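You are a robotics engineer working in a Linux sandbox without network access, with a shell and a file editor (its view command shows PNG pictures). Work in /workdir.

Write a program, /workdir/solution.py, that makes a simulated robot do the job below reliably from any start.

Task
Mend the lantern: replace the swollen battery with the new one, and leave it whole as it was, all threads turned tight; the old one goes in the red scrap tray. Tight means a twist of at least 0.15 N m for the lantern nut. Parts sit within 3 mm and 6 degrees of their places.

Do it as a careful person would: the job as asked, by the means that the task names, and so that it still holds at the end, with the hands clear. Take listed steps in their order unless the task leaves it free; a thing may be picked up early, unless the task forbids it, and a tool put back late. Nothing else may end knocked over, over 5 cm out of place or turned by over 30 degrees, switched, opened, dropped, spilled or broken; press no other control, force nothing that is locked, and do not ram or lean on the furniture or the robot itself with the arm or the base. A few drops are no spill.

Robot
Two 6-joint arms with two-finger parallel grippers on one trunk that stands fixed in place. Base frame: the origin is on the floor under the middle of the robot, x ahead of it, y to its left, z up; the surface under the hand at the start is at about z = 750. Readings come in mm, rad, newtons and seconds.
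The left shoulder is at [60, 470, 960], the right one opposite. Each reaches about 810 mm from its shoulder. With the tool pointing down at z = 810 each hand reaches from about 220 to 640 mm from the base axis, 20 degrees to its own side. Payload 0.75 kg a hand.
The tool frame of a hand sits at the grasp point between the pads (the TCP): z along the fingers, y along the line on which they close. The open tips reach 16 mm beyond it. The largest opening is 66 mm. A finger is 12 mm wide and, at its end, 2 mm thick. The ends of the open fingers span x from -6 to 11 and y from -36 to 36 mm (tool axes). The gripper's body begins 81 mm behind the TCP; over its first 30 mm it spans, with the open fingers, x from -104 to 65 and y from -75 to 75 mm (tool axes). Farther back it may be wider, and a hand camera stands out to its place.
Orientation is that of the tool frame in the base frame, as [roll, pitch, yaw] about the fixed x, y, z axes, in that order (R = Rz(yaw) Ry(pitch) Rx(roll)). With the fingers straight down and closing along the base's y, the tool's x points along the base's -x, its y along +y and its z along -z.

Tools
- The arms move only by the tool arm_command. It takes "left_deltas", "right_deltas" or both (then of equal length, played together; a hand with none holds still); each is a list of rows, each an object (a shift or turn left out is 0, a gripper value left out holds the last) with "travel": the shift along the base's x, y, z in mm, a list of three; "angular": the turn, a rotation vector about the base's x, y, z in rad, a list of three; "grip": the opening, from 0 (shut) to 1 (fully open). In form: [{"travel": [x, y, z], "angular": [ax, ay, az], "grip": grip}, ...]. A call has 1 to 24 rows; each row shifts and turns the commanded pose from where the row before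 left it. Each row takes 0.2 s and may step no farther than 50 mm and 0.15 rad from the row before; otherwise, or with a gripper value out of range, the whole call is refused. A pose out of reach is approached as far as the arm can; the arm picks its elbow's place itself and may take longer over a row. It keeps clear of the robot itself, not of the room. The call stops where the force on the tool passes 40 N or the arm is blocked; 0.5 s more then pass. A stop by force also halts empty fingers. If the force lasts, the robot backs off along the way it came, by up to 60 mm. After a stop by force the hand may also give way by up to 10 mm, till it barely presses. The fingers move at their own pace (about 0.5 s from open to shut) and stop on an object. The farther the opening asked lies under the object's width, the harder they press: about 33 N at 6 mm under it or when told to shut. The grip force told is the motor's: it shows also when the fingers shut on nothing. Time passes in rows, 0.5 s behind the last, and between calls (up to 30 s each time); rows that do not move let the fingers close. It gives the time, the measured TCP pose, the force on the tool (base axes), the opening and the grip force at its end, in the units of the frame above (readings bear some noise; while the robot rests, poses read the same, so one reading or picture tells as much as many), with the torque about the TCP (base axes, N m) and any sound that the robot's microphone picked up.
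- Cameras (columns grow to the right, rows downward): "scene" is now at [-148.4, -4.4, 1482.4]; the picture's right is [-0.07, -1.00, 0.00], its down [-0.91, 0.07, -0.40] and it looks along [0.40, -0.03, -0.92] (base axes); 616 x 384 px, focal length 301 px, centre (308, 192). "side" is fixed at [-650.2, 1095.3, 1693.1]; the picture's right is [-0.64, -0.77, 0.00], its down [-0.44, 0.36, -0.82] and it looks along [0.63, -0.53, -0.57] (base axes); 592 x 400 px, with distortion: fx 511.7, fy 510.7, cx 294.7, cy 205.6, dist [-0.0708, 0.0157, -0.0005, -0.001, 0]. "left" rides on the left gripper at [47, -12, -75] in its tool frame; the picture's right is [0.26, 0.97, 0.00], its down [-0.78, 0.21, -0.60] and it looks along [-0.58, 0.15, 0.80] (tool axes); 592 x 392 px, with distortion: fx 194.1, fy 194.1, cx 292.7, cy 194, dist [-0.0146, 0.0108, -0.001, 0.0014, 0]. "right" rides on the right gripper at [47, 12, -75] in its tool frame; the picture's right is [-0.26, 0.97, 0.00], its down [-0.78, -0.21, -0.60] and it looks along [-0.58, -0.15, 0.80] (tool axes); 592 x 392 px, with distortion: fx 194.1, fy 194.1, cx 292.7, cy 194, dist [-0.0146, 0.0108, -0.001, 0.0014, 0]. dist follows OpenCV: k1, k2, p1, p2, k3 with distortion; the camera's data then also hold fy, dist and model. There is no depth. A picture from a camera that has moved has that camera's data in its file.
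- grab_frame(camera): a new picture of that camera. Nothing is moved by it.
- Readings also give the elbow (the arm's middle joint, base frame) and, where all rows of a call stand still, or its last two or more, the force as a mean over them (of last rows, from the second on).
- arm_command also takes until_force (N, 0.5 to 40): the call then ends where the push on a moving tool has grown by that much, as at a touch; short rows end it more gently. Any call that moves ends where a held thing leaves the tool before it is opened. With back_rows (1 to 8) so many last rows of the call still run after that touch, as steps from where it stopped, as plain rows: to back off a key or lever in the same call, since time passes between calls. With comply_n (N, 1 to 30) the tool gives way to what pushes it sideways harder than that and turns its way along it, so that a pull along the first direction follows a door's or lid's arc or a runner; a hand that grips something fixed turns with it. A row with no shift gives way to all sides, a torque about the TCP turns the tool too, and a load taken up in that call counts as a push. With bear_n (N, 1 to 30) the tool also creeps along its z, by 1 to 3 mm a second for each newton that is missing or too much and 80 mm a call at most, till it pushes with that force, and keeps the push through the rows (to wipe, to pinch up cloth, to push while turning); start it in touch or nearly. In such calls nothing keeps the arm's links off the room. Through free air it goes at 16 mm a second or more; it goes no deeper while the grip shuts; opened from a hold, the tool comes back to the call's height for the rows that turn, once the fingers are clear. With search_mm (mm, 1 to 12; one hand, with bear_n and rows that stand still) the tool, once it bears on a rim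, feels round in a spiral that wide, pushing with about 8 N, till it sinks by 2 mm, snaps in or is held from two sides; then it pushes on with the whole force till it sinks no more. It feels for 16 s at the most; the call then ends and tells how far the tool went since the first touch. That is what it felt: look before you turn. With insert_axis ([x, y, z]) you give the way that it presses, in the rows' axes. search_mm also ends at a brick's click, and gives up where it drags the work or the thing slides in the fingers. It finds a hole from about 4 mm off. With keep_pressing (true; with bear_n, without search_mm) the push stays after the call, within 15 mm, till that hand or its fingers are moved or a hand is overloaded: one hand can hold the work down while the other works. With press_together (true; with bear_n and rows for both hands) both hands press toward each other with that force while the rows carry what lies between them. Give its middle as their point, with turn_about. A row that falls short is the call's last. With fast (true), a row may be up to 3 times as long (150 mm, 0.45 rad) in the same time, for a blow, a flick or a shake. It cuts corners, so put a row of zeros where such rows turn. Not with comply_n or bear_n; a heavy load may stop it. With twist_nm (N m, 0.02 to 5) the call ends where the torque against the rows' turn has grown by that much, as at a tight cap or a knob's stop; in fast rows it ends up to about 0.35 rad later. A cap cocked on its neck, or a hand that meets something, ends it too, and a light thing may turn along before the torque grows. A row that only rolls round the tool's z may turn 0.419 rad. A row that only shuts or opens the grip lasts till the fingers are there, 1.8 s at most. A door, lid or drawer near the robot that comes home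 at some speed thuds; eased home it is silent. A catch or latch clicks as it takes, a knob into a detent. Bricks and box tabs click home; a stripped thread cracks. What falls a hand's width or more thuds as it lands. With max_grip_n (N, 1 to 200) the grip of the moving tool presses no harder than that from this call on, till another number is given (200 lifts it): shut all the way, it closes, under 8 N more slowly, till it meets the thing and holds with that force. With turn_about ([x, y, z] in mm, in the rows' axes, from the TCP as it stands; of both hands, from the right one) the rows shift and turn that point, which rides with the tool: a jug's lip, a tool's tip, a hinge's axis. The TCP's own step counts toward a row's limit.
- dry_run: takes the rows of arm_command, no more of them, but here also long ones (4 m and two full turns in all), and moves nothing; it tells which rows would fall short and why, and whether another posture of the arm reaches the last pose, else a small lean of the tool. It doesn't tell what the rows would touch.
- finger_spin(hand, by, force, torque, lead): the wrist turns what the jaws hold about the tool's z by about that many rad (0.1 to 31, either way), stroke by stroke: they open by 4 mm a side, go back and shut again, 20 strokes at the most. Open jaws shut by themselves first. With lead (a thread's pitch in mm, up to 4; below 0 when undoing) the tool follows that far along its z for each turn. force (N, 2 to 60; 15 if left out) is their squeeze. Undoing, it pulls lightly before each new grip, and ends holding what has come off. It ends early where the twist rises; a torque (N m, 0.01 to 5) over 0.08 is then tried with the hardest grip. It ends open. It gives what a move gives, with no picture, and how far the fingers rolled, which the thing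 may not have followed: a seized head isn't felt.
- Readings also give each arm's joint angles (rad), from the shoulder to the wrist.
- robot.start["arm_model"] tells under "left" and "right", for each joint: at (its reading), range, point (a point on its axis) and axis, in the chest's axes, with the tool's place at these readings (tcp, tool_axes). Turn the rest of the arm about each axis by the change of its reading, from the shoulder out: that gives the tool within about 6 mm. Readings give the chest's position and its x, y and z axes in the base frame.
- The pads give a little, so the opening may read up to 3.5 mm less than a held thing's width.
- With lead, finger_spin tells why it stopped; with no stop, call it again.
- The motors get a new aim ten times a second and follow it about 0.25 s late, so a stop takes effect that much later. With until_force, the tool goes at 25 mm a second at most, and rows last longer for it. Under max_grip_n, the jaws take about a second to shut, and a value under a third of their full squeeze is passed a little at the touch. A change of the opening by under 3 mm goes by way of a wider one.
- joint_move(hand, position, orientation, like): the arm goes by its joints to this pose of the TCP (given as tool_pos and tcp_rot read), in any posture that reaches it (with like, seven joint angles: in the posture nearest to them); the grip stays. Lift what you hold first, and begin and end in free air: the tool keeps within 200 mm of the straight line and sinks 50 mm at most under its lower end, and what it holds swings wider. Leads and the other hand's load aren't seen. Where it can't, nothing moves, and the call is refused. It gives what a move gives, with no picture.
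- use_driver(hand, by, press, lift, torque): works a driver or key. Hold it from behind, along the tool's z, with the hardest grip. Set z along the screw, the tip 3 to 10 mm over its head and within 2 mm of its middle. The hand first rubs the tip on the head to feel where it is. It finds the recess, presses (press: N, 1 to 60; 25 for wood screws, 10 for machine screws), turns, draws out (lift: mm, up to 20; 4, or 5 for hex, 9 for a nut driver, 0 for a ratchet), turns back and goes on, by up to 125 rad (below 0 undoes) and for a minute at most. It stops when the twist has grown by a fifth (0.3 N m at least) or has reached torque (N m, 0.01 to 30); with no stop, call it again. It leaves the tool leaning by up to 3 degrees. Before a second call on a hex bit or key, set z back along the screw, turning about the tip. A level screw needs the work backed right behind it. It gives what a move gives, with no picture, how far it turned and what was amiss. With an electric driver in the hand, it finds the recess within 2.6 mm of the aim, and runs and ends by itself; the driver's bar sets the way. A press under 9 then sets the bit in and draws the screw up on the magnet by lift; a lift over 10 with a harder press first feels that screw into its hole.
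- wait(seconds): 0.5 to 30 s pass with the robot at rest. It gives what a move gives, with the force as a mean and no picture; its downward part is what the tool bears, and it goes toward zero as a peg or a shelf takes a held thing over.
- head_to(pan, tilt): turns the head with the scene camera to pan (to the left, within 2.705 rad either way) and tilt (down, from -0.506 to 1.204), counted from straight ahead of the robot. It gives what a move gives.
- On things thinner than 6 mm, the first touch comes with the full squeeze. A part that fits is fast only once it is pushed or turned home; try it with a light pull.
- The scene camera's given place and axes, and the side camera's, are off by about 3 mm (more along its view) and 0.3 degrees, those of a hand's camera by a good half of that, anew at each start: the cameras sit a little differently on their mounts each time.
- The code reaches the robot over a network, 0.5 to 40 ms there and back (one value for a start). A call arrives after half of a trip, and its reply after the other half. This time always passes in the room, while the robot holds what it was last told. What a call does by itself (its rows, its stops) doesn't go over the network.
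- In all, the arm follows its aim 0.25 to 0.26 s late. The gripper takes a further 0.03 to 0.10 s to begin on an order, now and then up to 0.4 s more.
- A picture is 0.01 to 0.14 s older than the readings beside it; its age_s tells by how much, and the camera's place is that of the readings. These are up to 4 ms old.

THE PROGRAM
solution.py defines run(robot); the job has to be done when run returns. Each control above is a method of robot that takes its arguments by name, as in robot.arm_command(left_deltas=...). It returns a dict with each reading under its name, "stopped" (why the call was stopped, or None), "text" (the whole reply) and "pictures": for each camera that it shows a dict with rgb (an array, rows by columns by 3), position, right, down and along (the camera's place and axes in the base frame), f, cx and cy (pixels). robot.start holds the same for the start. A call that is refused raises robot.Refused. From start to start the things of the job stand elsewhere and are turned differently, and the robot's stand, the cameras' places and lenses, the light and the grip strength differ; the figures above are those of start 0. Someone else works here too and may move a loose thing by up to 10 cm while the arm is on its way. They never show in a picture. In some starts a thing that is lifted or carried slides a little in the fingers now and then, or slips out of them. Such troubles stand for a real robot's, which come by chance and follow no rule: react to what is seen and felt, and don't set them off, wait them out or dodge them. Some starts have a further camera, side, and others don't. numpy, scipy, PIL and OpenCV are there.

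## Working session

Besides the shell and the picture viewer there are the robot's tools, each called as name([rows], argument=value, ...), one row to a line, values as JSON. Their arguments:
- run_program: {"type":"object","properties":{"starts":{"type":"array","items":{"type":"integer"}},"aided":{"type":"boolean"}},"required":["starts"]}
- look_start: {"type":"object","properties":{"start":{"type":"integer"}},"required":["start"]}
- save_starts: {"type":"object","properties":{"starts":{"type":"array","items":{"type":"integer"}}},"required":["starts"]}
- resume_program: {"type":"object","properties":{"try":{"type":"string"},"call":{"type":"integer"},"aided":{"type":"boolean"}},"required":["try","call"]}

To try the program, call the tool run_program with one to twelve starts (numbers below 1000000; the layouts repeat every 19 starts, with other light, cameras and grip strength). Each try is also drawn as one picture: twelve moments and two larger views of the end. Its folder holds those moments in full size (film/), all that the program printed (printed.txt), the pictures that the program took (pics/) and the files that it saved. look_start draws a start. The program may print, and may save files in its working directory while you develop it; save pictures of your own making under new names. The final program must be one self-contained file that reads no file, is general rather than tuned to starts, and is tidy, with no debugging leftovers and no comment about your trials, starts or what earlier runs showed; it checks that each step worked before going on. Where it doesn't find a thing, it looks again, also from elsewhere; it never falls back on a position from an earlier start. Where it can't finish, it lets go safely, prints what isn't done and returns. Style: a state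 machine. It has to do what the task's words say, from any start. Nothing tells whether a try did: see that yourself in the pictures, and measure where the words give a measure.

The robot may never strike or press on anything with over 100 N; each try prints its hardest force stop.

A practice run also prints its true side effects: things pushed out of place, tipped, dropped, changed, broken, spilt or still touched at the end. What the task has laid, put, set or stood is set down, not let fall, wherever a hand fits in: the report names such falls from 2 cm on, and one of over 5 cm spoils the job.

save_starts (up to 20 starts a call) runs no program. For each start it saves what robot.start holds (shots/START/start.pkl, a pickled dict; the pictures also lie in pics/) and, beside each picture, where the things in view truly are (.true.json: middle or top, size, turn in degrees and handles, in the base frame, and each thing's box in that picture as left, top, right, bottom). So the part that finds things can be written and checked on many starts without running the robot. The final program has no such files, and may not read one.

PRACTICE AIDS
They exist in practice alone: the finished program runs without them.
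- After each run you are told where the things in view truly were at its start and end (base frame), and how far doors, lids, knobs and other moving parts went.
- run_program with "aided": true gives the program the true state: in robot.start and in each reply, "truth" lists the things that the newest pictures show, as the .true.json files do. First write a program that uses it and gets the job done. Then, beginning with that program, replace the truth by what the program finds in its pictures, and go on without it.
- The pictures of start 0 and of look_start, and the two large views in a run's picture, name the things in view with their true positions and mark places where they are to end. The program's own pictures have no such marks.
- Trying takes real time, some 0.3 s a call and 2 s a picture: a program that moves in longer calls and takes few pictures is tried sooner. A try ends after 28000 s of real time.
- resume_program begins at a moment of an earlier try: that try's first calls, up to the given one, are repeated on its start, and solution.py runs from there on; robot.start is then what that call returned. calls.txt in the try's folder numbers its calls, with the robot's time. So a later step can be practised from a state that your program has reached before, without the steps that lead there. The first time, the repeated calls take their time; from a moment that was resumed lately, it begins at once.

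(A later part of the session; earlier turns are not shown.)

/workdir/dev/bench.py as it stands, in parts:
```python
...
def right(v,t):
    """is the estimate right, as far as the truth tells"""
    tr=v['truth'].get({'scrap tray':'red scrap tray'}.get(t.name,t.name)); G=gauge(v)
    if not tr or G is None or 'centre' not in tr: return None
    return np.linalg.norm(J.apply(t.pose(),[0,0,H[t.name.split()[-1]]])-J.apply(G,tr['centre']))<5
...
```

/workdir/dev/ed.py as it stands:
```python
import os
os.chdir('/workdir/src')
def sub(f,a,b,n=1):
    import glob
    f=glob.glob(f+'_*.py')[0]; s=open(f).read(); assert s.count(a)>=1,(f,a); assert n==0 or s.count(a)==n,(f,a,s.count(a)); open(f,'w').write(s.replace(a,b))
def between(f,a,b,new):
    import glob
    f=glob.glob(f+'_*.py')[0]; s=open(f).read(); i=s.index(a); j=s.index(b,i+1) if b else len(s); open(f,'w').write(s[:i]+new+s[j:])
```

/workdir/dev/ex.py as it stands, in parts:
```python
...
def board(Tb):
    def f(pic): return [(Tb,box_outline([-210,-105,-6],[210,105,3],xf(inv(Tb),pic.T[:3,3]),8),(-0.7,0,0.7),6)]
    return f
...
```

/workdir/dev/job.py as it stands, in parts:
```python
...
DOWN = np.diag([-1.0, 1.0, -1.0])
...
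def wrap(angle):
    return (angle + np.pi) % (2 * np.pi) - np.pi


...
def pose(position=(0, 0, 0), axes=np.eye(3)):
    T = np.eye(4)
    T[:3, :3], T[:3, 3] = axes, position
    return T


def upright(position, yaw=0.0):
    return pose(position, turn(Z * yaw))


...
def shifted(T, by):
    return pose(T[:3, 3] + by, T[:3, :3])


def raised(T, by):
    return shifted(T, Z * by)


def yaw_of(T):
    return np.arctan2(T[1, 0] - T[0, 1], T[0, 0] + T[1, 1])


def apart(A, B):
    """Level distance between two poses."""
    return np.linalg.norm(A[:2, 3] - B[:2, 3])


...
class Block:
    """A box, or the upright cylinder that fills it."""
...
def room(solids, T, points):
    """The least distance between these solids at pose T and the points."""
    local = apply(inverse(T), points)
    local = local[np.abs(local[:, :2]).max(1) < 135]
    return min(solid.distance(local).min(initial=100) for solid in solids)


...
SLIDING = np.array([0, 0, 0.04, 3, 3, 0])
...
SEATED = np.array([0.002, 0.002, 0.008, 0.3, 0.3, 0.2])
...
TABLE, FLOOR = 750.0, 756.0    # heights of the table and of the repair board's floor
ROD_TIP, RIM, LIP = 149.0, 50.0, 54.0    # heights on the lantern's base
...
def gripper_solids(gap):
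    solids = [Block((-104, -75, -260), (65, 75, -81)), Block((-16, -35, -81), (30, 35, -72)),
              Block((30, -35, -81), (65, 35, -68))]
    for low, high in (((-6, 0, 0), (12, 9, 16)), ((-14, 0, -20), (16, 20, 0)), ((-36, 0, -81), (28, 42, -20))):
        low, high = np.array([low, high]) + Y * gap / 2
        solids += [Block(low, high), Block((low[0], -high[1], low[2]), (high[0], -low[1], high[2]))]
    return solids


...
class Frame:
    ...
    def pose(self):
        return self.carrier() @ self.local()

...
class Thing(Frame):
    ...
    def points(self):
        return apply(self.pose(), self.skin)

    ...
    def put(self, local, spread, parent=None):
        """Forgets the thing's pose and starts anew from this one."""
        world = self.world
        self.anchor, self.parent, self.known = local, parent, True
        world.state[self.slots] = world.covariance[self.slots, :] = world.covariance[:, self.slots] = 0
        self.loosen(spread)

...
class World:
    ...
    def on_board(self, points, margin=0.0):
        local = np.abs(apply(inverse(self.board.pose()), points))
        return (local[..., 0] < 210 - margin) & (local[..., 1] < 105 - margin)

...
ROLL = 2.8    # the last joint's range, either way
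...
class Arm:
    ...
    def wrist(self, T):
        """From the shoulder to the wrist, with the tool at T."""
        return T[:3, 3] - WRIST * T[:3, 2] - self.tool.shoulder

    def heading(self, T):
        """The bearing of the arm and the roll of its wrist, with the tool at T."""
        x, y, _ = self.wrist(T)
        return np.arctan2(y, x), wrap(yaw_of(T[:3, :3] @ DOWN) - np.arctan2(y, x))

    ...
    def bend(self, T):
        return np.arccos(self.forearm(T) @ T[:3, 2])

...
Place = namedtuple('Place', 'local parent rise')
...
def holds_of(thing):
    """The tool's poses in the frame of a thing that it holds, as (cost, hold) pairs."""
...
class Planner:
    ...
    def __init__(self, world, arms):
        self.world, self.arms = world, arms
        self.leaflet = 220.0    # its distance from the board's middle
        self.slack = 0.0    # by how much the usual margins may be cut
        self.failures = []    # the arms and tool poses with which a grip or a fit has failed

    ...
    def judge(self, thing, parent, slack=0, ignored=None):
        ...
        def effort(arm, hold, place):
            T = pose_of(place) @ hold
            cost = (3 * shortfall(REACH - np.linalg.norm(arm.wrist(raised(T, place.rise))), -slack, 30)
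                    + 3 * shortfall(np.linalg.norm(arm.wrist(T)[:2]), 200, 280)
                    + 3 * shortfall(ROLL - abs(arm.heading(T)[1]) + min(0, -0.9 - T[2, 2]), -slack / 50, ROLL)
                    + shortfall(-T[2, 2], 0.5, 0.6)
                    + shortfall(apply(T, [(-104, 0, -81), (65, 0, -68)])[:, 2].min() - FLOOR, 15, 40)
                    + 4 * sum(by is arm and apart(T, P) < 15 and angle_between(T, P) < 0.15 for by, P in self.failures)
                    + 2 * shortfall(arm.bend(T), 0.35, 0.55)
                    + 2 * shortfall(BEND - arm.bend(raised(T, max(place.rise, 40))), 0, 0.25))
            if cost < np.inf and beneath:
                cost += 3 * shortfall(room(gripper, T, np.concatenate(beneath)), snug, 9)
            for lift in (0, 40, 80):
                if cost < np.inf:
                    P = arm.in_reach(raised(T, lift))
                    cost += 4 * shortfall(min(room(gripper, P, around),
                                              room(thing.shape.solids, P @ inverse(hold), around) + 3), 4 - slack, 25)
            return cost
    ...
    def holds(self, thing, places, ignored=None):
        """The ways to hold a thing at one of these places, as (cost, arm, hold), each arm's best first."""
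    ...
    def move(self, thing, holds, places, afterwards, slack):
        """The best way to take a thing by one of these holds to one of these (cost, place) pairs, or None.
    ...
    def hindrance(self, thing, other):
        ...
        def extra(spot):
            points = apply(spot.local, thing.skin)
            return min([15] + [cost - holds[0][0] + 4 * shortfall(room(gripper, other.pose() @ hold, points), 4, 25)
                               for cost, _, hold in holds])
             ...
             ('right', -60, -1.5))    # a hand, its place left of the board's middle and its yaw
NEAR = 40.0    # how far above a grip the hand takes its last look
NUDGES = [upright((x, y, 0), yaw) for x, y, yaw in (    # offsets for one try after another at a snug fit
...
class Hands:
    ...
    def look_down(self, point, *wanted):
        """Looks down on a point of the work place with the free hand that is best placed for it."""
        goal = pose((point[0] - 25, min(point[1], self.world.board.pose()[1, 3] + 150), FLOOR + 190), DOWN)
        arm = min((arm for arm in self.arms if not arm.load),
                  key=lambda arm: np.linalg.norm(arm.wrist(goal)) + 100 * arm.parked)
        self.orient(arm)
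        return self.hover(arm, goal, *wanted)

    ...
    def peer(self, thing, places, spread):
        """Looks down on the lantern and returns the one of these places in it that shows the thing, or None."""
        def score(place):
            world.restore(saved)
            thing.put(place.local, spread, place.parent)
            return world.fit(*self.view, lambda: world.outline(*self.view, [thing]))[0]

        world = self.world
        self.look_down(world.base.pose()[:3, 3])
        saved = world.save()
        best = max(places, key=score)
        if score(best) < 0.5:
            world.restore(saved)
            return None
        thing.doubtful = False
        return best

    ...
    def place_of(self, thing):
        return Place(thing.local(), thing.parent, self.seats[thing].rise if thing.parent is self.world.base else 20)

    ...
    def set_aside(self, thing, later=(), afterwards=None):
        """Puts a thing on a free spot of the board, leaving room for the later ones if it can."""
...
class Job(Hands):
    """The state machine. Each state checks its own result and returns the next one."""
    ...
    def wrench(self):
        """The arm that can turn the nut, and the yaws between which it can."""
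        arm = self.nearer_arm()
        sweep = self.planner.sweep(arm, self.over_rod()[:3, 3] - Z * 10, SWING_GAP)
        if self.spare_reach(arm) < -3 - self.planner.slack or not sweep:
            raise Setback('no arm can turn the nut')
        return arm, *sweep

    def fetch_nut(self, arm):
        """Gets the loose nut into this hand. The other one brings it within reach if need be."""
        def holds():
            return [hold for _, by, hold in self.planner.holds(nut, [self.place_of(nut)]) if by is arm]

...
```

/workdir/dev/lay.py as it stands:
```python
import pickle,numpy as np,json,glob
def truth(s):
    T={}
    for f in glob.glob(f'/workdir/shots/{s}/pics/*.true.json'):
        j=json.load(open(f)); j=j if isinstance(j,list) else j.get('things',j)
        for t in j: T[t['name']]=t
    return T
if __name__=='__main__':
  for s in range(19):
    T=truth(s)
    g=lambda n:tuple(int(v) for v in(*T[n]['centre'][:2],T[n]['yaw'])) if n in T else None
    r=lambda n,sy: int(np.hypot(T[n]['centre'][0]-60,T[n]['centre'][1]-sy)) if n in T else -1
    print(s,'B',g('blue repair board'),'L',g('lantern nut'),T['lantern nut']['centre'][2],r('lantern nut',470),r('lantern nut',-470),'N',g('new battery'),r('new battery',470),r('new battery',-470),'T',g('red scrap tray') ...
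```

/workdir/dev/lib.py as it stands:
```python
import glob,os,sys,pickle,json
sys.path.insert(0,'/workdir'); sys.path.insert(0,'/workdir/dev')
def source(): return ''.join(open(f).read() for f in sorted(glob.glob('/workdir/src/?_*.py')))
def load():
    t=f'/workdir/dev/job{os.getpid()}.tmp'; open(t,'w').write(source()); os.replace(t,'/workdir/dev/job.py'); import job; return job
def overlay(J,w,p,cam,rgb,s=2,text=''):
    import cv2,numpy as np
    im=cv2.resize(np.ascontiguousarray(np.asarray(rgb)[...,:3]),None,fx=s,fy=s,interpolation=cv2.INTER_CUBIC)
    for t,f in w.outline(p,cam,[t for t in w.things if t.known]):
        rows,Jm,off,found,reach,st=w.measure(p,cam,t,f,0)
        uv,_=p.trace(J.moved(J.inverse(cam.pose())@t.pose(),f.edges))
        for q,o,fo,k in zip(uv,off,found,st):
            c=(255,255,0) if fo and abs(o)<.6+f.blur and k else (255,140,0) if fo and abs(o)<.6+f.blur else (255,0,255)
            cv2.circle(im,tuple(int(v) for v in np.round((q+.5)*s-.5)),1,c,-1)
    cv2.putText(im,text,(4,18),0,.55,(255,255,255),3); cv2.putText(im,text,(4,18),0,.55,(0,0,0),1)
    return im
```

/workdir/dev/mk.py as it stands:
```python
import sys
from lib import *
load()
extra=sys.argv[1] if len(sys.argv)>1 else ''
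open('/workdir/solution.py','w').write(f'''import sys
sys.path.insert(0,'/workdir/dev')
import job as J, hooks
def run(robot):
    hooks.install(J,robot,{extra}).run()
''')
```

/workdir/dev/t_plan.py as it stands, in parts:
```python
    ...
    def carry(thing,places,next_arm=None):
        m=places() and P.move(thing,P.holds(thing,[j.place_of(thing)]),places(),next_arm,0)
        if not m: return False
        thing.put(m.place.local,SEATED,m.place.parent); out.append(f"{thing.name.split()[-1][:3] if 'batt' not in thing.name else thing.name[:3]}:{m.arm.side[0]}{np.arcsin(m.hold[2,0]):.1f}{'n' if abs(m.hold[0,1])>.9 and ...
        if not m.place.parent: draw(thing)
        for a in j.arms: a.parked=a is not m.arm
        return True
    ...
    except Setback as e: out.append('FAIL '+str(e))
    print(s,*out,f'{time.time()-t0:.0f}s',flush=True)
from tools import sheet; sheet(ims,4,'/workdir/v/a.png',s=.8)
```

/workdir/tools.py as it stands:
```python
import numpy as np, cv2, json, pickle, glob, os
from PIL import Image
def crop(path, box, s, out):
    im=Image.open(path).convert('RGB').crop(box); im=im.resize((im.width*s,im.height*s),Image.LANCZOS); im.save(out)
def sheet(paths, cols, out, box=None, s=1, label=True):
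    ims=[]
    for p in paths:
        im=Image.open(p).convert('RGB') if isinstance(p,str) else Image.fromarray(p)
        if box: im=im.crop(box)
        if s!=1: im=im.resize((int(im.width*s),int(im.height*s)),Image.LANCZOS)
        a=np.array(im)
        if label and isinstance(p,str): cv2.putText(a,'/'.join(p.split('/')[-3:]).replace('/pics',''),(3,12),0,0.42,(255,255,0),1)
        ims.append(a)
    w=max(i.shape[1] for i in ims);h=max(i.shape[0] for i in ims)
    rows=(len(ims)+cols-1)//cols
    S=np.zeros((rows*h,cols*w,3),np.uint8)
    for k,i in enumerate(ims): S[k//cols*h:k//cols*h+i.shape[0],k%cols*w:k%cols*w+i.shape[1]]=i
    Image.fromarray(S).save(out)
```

View /workdir/v/a.png

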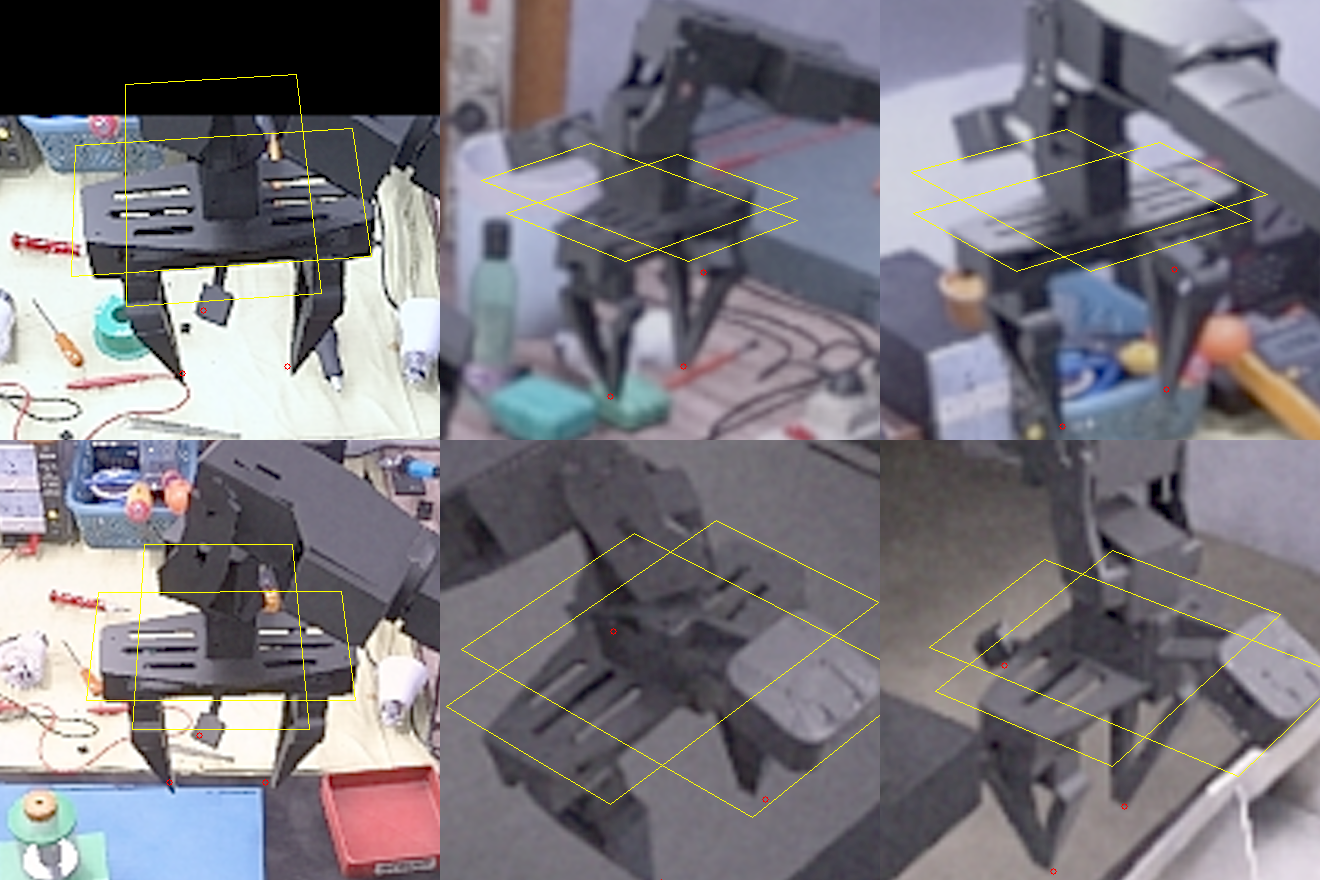

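```bash
cd /workdir/dev; export OMP_NUM_THREADS=1; python - <<'E'
from ed import *
sub('c',"""    solids = [Block((-104, -75, -260), (65, 75, -81)), Block((-16, -35, -81), (30, 35, -72)),
              Block((30, -35, -81), (65, 35, -68))]
""","""    solids = [Block((-55, -75, -260), (42, 75, -81)), Block((-104, -48, -260), (65, 48, -81)),
              Block((-16, -35, -81), (30, 35, -72)), Block((30, -35, -81), (65, 35, -68))]
""")
sub('f',"room(gripper, other.pose() @ hold, points), 4, 25)","room(gripper, other.pose() @ hold, points), 8, 28)")
sub('g',"        if score(best) < 0.5:\n","        if score(best) < (0.5 if thing in world.green else 0.36):\n")
sub('g','''        """Looks down on a point of the work place with the free hand that is best placed for it."""
        goal = pose((point[0] - 25, min(point[1], self.world.board.pose()[1, 3] + 150), FLOOR + 190), DOWN)
''','''        """Looks down on a point with the free hand that is best placed for it, from another side at each try."""
        goal = pose((point[0] - 25, min(point[1], self.world.board.pose()[1, 3] + 150), FLOOR + 190), DOWN)
        goal = shifted(goal, SIDESTEPS[self.planner.slack])
''')
sub('g',"NEAR = 40.0 ","SIDESTEPS = ((0, 0, 0), (40, 0, 0), (0, -40, 0), (-35, 15, 0), (30, -30, 30))    # against glare\nNEAR = 40.0 ")
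sub('f',"self.slack = 0.0    #","self.slack = 0    #")
E
cat > t_fuzz.py <<'E'
from lib import *
J=load(); from job import *
import time
np.set_printoptions(linewidth=200,suppress=True,precision=0)
for s in range(int(sys.argv[1]),int(sys.argv[2])):
    rng=np.random.default_rng(s)
    class Rb: start=pickle.load(open(f'/workdir/shots/0/start.pkl','rb'))
    j=Job(Rb); w=j.world; P=j.planner
    while True:
        B=upright((rng.uniform(315,485),rng.uniform(-5,215),756),np.pi/2+rng.uniform(-.07,.07)); w.board.put(B,SLIDING)
        w.tray.put(upright((rng.uniform(300,490),B[1,3]-rng.uniform(300,350),750),rng.uniform(0,7)),SLIDING)
        w.base.put(B@upright((rng.uniform(-140,140),rng.uniform(-55,55),0),rng.uniform(0,7)),SLIDING)
        w.new.put(B@upright((rng.uniform(-188,160),rng.uniform(-82,82),0),rng.uniform(0,7)),SLIDING)
        if w.base.pose()[1,3]>20 and apart(w.base.pose(),w.new.pose())>92 and w.on_board(w.base.points(),4).all(): break
    j.right.parked=True; P.leaflet=rng.uniform(225,280)
    out=[f"base{w.base.pose()[:2,3]} new{w.new.pose()[:2,3]}"]; t0=time.time(); bad=[]
    def carry(thing,places,next_arm=None):
        m=places() and P.move(thing,P.holds(thing,[j.place_of(thing)]),places(),next_arm,0)
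        if not m: return False
        thing.put(m.place.local,SEATED,m.place.parent); out.append(f"{thing.name.split()[-1][:3] if 'batt' not in thing.name else thing.name[:3]}:{m.arm.side[0]}{np.arcsin(m.hold[2,0]):.1f}"+('' if not m.place.parent else '>'))
        for a in j.arms: a.parked=a is not m.arm
        return True
    def shift(v,a): w.base.put(shifted(w.base.pose(),v),SLIDING); out.append(f'shift{v[:2]}')
    j.carry=carry; j.shift_lantern=shift
    def seats(): j.seats[w.old]=j.seats[w.new]=Place(upright((-27,0,5)),w.base,LIP+3); w.old.put(upright((-27,0,5)),SEATED,w.base)
    def nut():
        a,lo,hi=j.wrench(); j.take=lambda *a:None; j.fetch_nut(a)
    for k,step in enumerate((j.draw_near,j.wrench,lambda:j.set_aside(w.nut,(w.old,w.deck,w.globe)),j.remove_globe,j.remove_deck,seats,j.scrap_old_battery,j.fit_new_battery,j.fit_deck,j.fit_globe,nut)):
        for P.slack in range(5):
            try: step(); break
            except Setback as e: err=e
        else: bad.append(f'FAIL {k} {err}'); break
        if P.slack: bad.append(f'slack{P.slack}@{k}')
    if bad or 'shift' in ' '.join(out): print(s,*bad,*out,f'{time.time()-t0:.0f}s',flush=True)
E
(python t_fuzz.py 0 45 > /tmp/f1.txt 2>&1 &  python t_plan.py > /tmp/p.txt 2>&1; python t_fuzz.py 45 65 > /tmp/f2.txt 2>&1; wait); cat /tmp/p.txt | cut -c1-200; cat /tmp/f1.txt /tmp/f2.txt
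```

```text
Still running in the background as job /tmp/bash_jobs.1000/d2955fde8e4a (pid 10593).
```

```bash
cat /tmp/bash_jobs.1000/d2955fde8e4a/stdout /tmp/bash_jobs.1000/d2955fde8e4a/stderr
```

```text
0 wall 273 sweep 5.3 nut:l0.0[393. 198.] glo:l0.0[373.  98.] dec:l-0.4[372. 298.] swo:l0.4> new:l-0.2> dec:l-0.4> glo:l0.0> 7s
1 wall 221 sweep 5.3 nut:l0.0[237. 176.] glo:l-0.2[332. -58.] dec:l-0.4[346. 193.] swo:l-0.2[260. -22.] swo:r-0.2> new:l-0.2> dec:l-0.4> glo:l-0.2> 31s
2 wall 229 sweep 5.3 nut:l0.0[342. -19.] glo:l0.0[354. 302.] dec:l-0.4[267. 237.] swo:l-0.2[271. -13.] swo:r-0.2> new:l-0.2> dec:l-0.4> glo:l0.0> 17s
3 wall 273 sweep 5.3 nut:l0.0[399.  76.] glo:l-0.4[418. 186.] dec:l-0.4[439. -44.] swo:l-0.2[379.   6.] swo:r-0.2> new:l-0.2> dec:l-0.4> glo:l-0.4> 9s
4 wall 301 sweep 5.3 nut:l0.0[282. 207.] glo:l0.0[425. 101.] dec:l-0.2[392. 190.] swo:l-0.2[299. -53.] swo:r-0.2> new:r-0.2[299. -53.] new:l-0.2> dec:l-0.2> glo:l0.0> 12s
5 wall 271 sweep 5.3 nut:l0.0[383.   1.] glo:l0.0[388. 251.] dec:l-0.4[257.  78.] swo:l-0.2[252. -22.] swo:r-0.2> new:l-0.2> dec:l-0.4> glo:l0.0> 10s
6 wall 227 sweep 5.3 nut:l0.0[306. 183.] glo:l0.0[406. 182.] dec:r-0.4[354. -88.] swo:l-0.2[435.   2.] swo:r-0.2> new:l-0.2> dec:r-0.4> glo:l0.0> 11s
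7 wall 271 sweep 5.3 nut:l0.0[482.  81.] glo:l0.0[473. 161.] dec:l-0.4[414. 272.] swo:l-0.2[351.  -7.] swo:r-0.2> new:l-0.2> dec:l-0.4> glo:l0.0> 12s
8 wall 263 sweep 5.3 nut:l0.0[407.  60.] glo:l0.0[272. 175.] dec:l-0.4[306.  76.] swo:l0.0[279.  -5.] swo:r-0.2> new:r-0.2[270. -25.] new:l0.0> dec:l-0.4> glo:l0.0> 12s
9 wall 219 sweep 5.3 nut:l0.0[509. 100.] glo:l-0.2[459.  90.] dec:r-0.4[448. -60.] swo:l-0.2[348. -39.] swo:r-0.2> new:r-0.2[348. -39.] new:l-0.2> dec:r-0.4> glo:l-0.2> 31s
10 wall 229 sweep 5.3 nut:l0.0[294. 173.] glo:l-0.2[275. 113.] dec:l-0.4[373. 185.] swo:r0.0> new:r-0.2[270. -77.] new:l-0.2> dec:l-0.4> glo:l-0.2> 13s
11 wall 249 sweep 5.3 nut:l0.0[442. 257.] glo:l-0.2[315.  77.] dec:l-0.4[363. 251.] swo:l-0.2[311.  -3.] swo:r-0.2> new:l-0.2> dec:l-0.4> glo:l-0.4> 11s
12 wall 231 sweep 5.3 nut:l0.0[441. 272.] glo:l-0.2[418. 203.] dec:l-0.4[413.  73.] swo:l-0.2[400. -17.] swo:r-0.2> new:l0.0> dec:l-0.4> glo:l-0.2> 9s
13 wall 223 sweep 5.3 nut:l0.0[371. 222.] glo:l0.0[271. 233.] dec:l-0.4[381. -28.] swo:l-0.2[241. -47.] swo:r-0.2> new:l-0.2> dec:l-0.4> glo:l0.0> 29s
14 wall 235 sweep 5.3 nut:l0.0[500. 192.] glo:l-0.2[528. 141.] dec:l-0.4[420. 195.] swo:l-0.2[381. -23.] swo:r-0.2> new:r-0.2[382. -13.] new:l-0.2> dec:l-0.4> glo:l-0.2> 20s
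15 wall 275 sweep 5.3 nut:l0.0[419. 261.] glo:l0.0[429. 191.] dec:l-0.4[339. 270.] swo:l-0.2[401.   0.] swo:r-0.2> new:l-0.2> dec:l-0.4> glo:l0.0> 16s
16 wall 239 sweep 5.3 nut:l0.0[255. -91.] glo:l0.0[385.   0.] dec:l0.0[344. 150.] swo:l-0.2[255. -31.] swo:r-0.2> new:r-0.2[255. -31.] new:l0.0> dec:l0.0> glo:l0.0> 41s
17 wall 219 sweep 5.3 nut:l0.0[277. 107.] glo:l0.0[416. 338.] dec:l-0.4[417. 128.] swo:l-0.2[287.  27.] swo:r-0.2> new:l-0.2> dec:l-0.4> glo:l0.0> 26s
18 wall 231 sweep 5.3 nut:l0.0[395. 230.] glo:l0.0[379.  50.] dec:l-0.4[294. 298.] swo:l-0.2[270. -13.] swo:r-0.2> new:l-0.2> dec:l-0.4> glo:l0.0> 11s
10 slack1@7 base[438.  92.] new[418. 183.] nut:l0.0 glo:l0.0 dec:l-0.4 swo:l-0.2 swo:r-0.2> new:l0.0 new:l0.0> dec:l-0.4> glo:l0.0> 16s
11 slack3@6 slack3@7 base[427. 144.] new[413. -61.] nut:l0.0 glo:l0.0 dec:l-0.4 swo:l0.0 swo:r-0.2> new:r-0.2 new:l0.0> dec:l-0.4> glo:l0.0> 27s
20 base[447.  30.] new[403. 156.] shift[-30  30] nut:l0.0 glo:l-0.2 dec:l-0.4 swo:l-0.2 swo:r-0.2> new:l0.0> dec:l-0.4> glo:l-0.2> 13s
30 slack2@6 slack2@7 base[426.  83.] new[535. 101.] nut:l0.0 glo:l0.0 dec:l-0.4 swo:l0.0 swo:r-0.2> new:l-0.2 new:l0.0> dec:l-0.4> glo:l0.0> 17s
40 FAIL 6 no arm can bring the swollen battery to a free spot base[465.  85.] new[415. -54.] nut:l0.0 glo:l-0.2 dec:l-0.4 25s
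44 FAIL 6 no arm can bring the swollen battery to a free spot base[508. 207.] new[539. 307.] nut:l0.0 glo:l0.0 dec:l-0.4 16s
56 base[452.  30.] new[522. -93.] shift[-35  30] nut:l0.0 glo:l-0.2 dec:l-0.2 swo:l-0.2 swo:r-0.2> new:r-0.2 new:l-0.2> dec:l-0.2> glo:l-0.2> 17s
```

```bash
cd /workdir/dev; export OMP_NUM_THREADS=1; cat > t_f2.py <<'E'
from lib import *
J=load(); from job import *
for s in map(int,sys.argv[1:]):
    rng=np.random.default_rng(s)
    class Rb: start=pickle.load(open(f'/workdir/shots/0/start.pkl','rb'))
    j=Job(Rb); w=j.world; P=j.planner
    while True:
        B=upright((rng.uniform(315,485),rng.uniform(-5,215),756),np.pi/2+rng.uniform(-.07,.07)); w.board.put(B,SLIDING)
        w.tray.put(upright((rng.uniform(300,490),B[1,3]-rng.uniform(300,350),750),rng.uniform(0,7)),SLIDING)
        w.base.put(B@upright((rng.uniform(-140,140),rng.uniform(-55,55),0),rng.uniform(0,7)),SLIDING)
        w.new.put(B@upright((rng.uniform(-188,160),rng.uniform(-82,82),0),rng.uniform(0,7)),SLIDING)
        if w.base.pose()[1,3]>20 and apart(w.base.pose(),w.new.pose())>92 and w.on_board(w.base.points(),4).all(): break
    w.old.put(upright((-27,0,5)),SEATED,w.base); g=gripper_solids(43); arm=j.left
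    print(s,w.base.pose()[:2,3].round(),'yaw-bearing',np.degrees(wrap(yaw_of(w.base.pose())-arm.heading(pose(w.base.pose()[:3,3],DOWN))[0])).round())
    for k,(cost,hold) in enumerate(holds_of(w.old)):
        T=w.old.pose()@hold; d=np.linalg.norm(arm.wrist(raised(T,57))); r=room(g,T,w.base.points())
        if r>-3: print(f'  yaw {np.degrees(yaw_of(hold[:3,:3]@DOWN)):.0f} lean {np.arcsin(hold[2,0]):.1f} reach {d:.0f} roll {arm.heading(T)[1]:.2f} bend {arm.bend(raised(T,57)):.2f} room {r:.1f}')
E
python t_f2.py 11 30 40 44
```

```text
11 [427. 144.] yaw-bearing 162.0
  yaw 0 lean 0.0 reach 531 roll 2.85 bend 1.30 room 2.0
  yaw 0 lean 0.2 reach 493 roll 2.82 bend 1.01 room -0.6
  yaw 0 lean -0.2 reach 567 roll 2.87 bend 1.62 room 1.2
  yaw 0 lean 0.4 reach 456 roll 2.79 bend 0.72 room -2.0
  yaw 0 lean -0.4 reach 601 roll 2.88 bend 2.01 room -0.3
  yaw 180 lean 0.2 reach 567 roll -0.28 bend 1.62 room -2.5
  yaw 180 lean -0.2 reach 493 roll -0.32 bend 1.01 room -0.6
  yaw 180 lean 0.4 reach 601 roll -0.26 bend 2.01 room 3.0
  yaw 180 lean -0.4 reach 456 roll -0.35 bend 0.72 room -2.0
30 [426.  83.] yaw-bearing -161.0
  yaw 0 lean 0.0 reach 572 roll -2.83 bend 1.45 room 2.0
  yaw 0 lean 0.2 reach 535 roll -2.80 bend 1.12 room -0.6
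  yaw 0 lean -0.2 reach 608 roll -2.85 bend 1.96 room 1.2
  yaw 0 lean 0.4 reach 497 roll -2.78 bend 0.82 room -2.0
  yaw 0 lean -0.4 reach 642 roll -2.87 bend 2.12 room -0.3
  yaw 180 lean 0.2 reach 608 roll 0.29 bend 1.96 room -2.5
  yaw 180 lean -0.2 reach 535 roll 0.34 bend 1.12 room -0.6
  yaw 180 lean 0.4 reach 642 roll 0.28 bend 2.12 room 3.0
  yaw 180 lean -0.4 reach 497 roll 0.36 bend 0.82 room -2.0
40 [465.  85.] yaw-bearing -174.0
  yaw 0 lean 0.0 reach 598 roll -3.04 bend 1.62 room 2.0
  yaw 0 lean 0.2 reach 559 roll -3.03 bend 1.19 room -0.6
  yaw 0 lean -0.2 reach 636 roll -3.05 bend 1.96 room 1.2
  yaw 0 lean 0.4 reach 520 roll -3.02 bend 0.84 room -2.0
  yaw 0 lean -0.4 reach 672 roll -3.05 bend 2.13 room -0.3
  yaw 180 lean 0.2 reach 636 roll 0.10 bend 1.96 room -2.5
  yaw 180 lean -0.2 reach 559 roll 0.11 bend 1.19 room -0.6
  yaw 180 lean 0.4 reach 672 roll 0.09 bend 2.13 room 3.0
  yaw 180 lean -0.4 reach 520 roll 0.12 bend 0.84 room -2.0
44 [508. 207.] yaw-bearing -165.0
  yaw 0 lean 0.0 reach 560 roll -2.90 bend 1.40 room 2.0
  yaw 0 lean 0.2 reach 521 roll -2.88 bend 1.08 room -0.6
  yaw 0 lean -0.2 reach 597 roll -2.91 bend 1.79 room 1.2
  yaw 0 lean 0.4 reach 483 roll -2.86 bend 0.77 room -2.0
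  yaw 0 lean -0.4 reach 631 roll -2.93 bend 2.13 room -0.3
  yaw 180 lean 0.2 reach 597 roll 0.23 bend 1.79 room -2.5
  yaw 180 lean -0.2 reach 521 roll 0.26 bend 1.08 room -0.6
  yaw 180 lean 0.4 reach 631 roll 0.21 bend 2.13 room 3.0
  yaw 180 lean -0.4 reach 483 roll 0.28 bend 0.77 room -2.0
```

```bash
cd /workdir/dev; export OMP_NUM_THREADS=1; python - <<'E'
from lib import *
J=load()
from lay import truth
import numpy as np
print([(k,truth(k)['lantern base']['yaw'],truth(k)['new battery']['yaw']) for k in range(19)])
print(sorted(round((truth(k)['lantern base']['yaw']-np.degrees(np.arctan2(truth(k)['lantern base']['centre'][1]-470,truth(k)['lantern base']['centre'][0]-60))+180)%360-180) for k in range(19)))
E
```

```text
[(0, -94.0, -97.0), (1, -45.0, 89.0), (2, -62.0, -45.0), (3, -85.0, -35.0), (4, -65.0, 84.0), (5, -40.0, 72.0), (6, -81.0, -54.0), (7, -82.0, 24.0), (8, -72.0, 50.0), (9, -56.0, 0.0), (10, -55.0, -135.0), (11, -83.0, -103.0), (12, -81.0, -149.0), (13, -141.0, -66.0), (14, -99.0, 97.0), (15, -75.0, -118.0), (16, -117.0, -79.0), (17, -112.0, -15.0), (18, -113.0, 108.0)]
[-84, -73, -58, -57, -53, -50, -41, -41, -40, -35, -34, -25, -23, -12, -8, -5, 4, 9, 13]
```

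```bash
cd /workdir/dev; export OMP_NUM_THREADS=1; python - <<'E'
from ed import *
sub('f',"-slack / 50, ROLL)","-slack / 25, ROLL)")
E
sed -i 's/w.base.put(B@upright((rng.uniform(-140,140),rng.uniform(-55,55),0),rng.uniform(0,7)),SLIDING)/w.base.put(B@upright((rng.uniform(-140,140),rng.uniform(-55,55),0),np.pi+rng.uniform(-1.05,1.05)),SLIDING)/' t_fuzz.py; python mk.py "limit=1100"; cp -r ../src ../src_v8; (nice -n 19 python t_fuzz.py 100 200 > /tmp/f1.txt 2>&1 &) ; cat /workdir/solution.py
```

```text
import sys
sys.path.insert(0,'/workdir/dev')
import job as J, hooks
def run(robot):
    hooks.install(J,robot,limit=1100).run()
```

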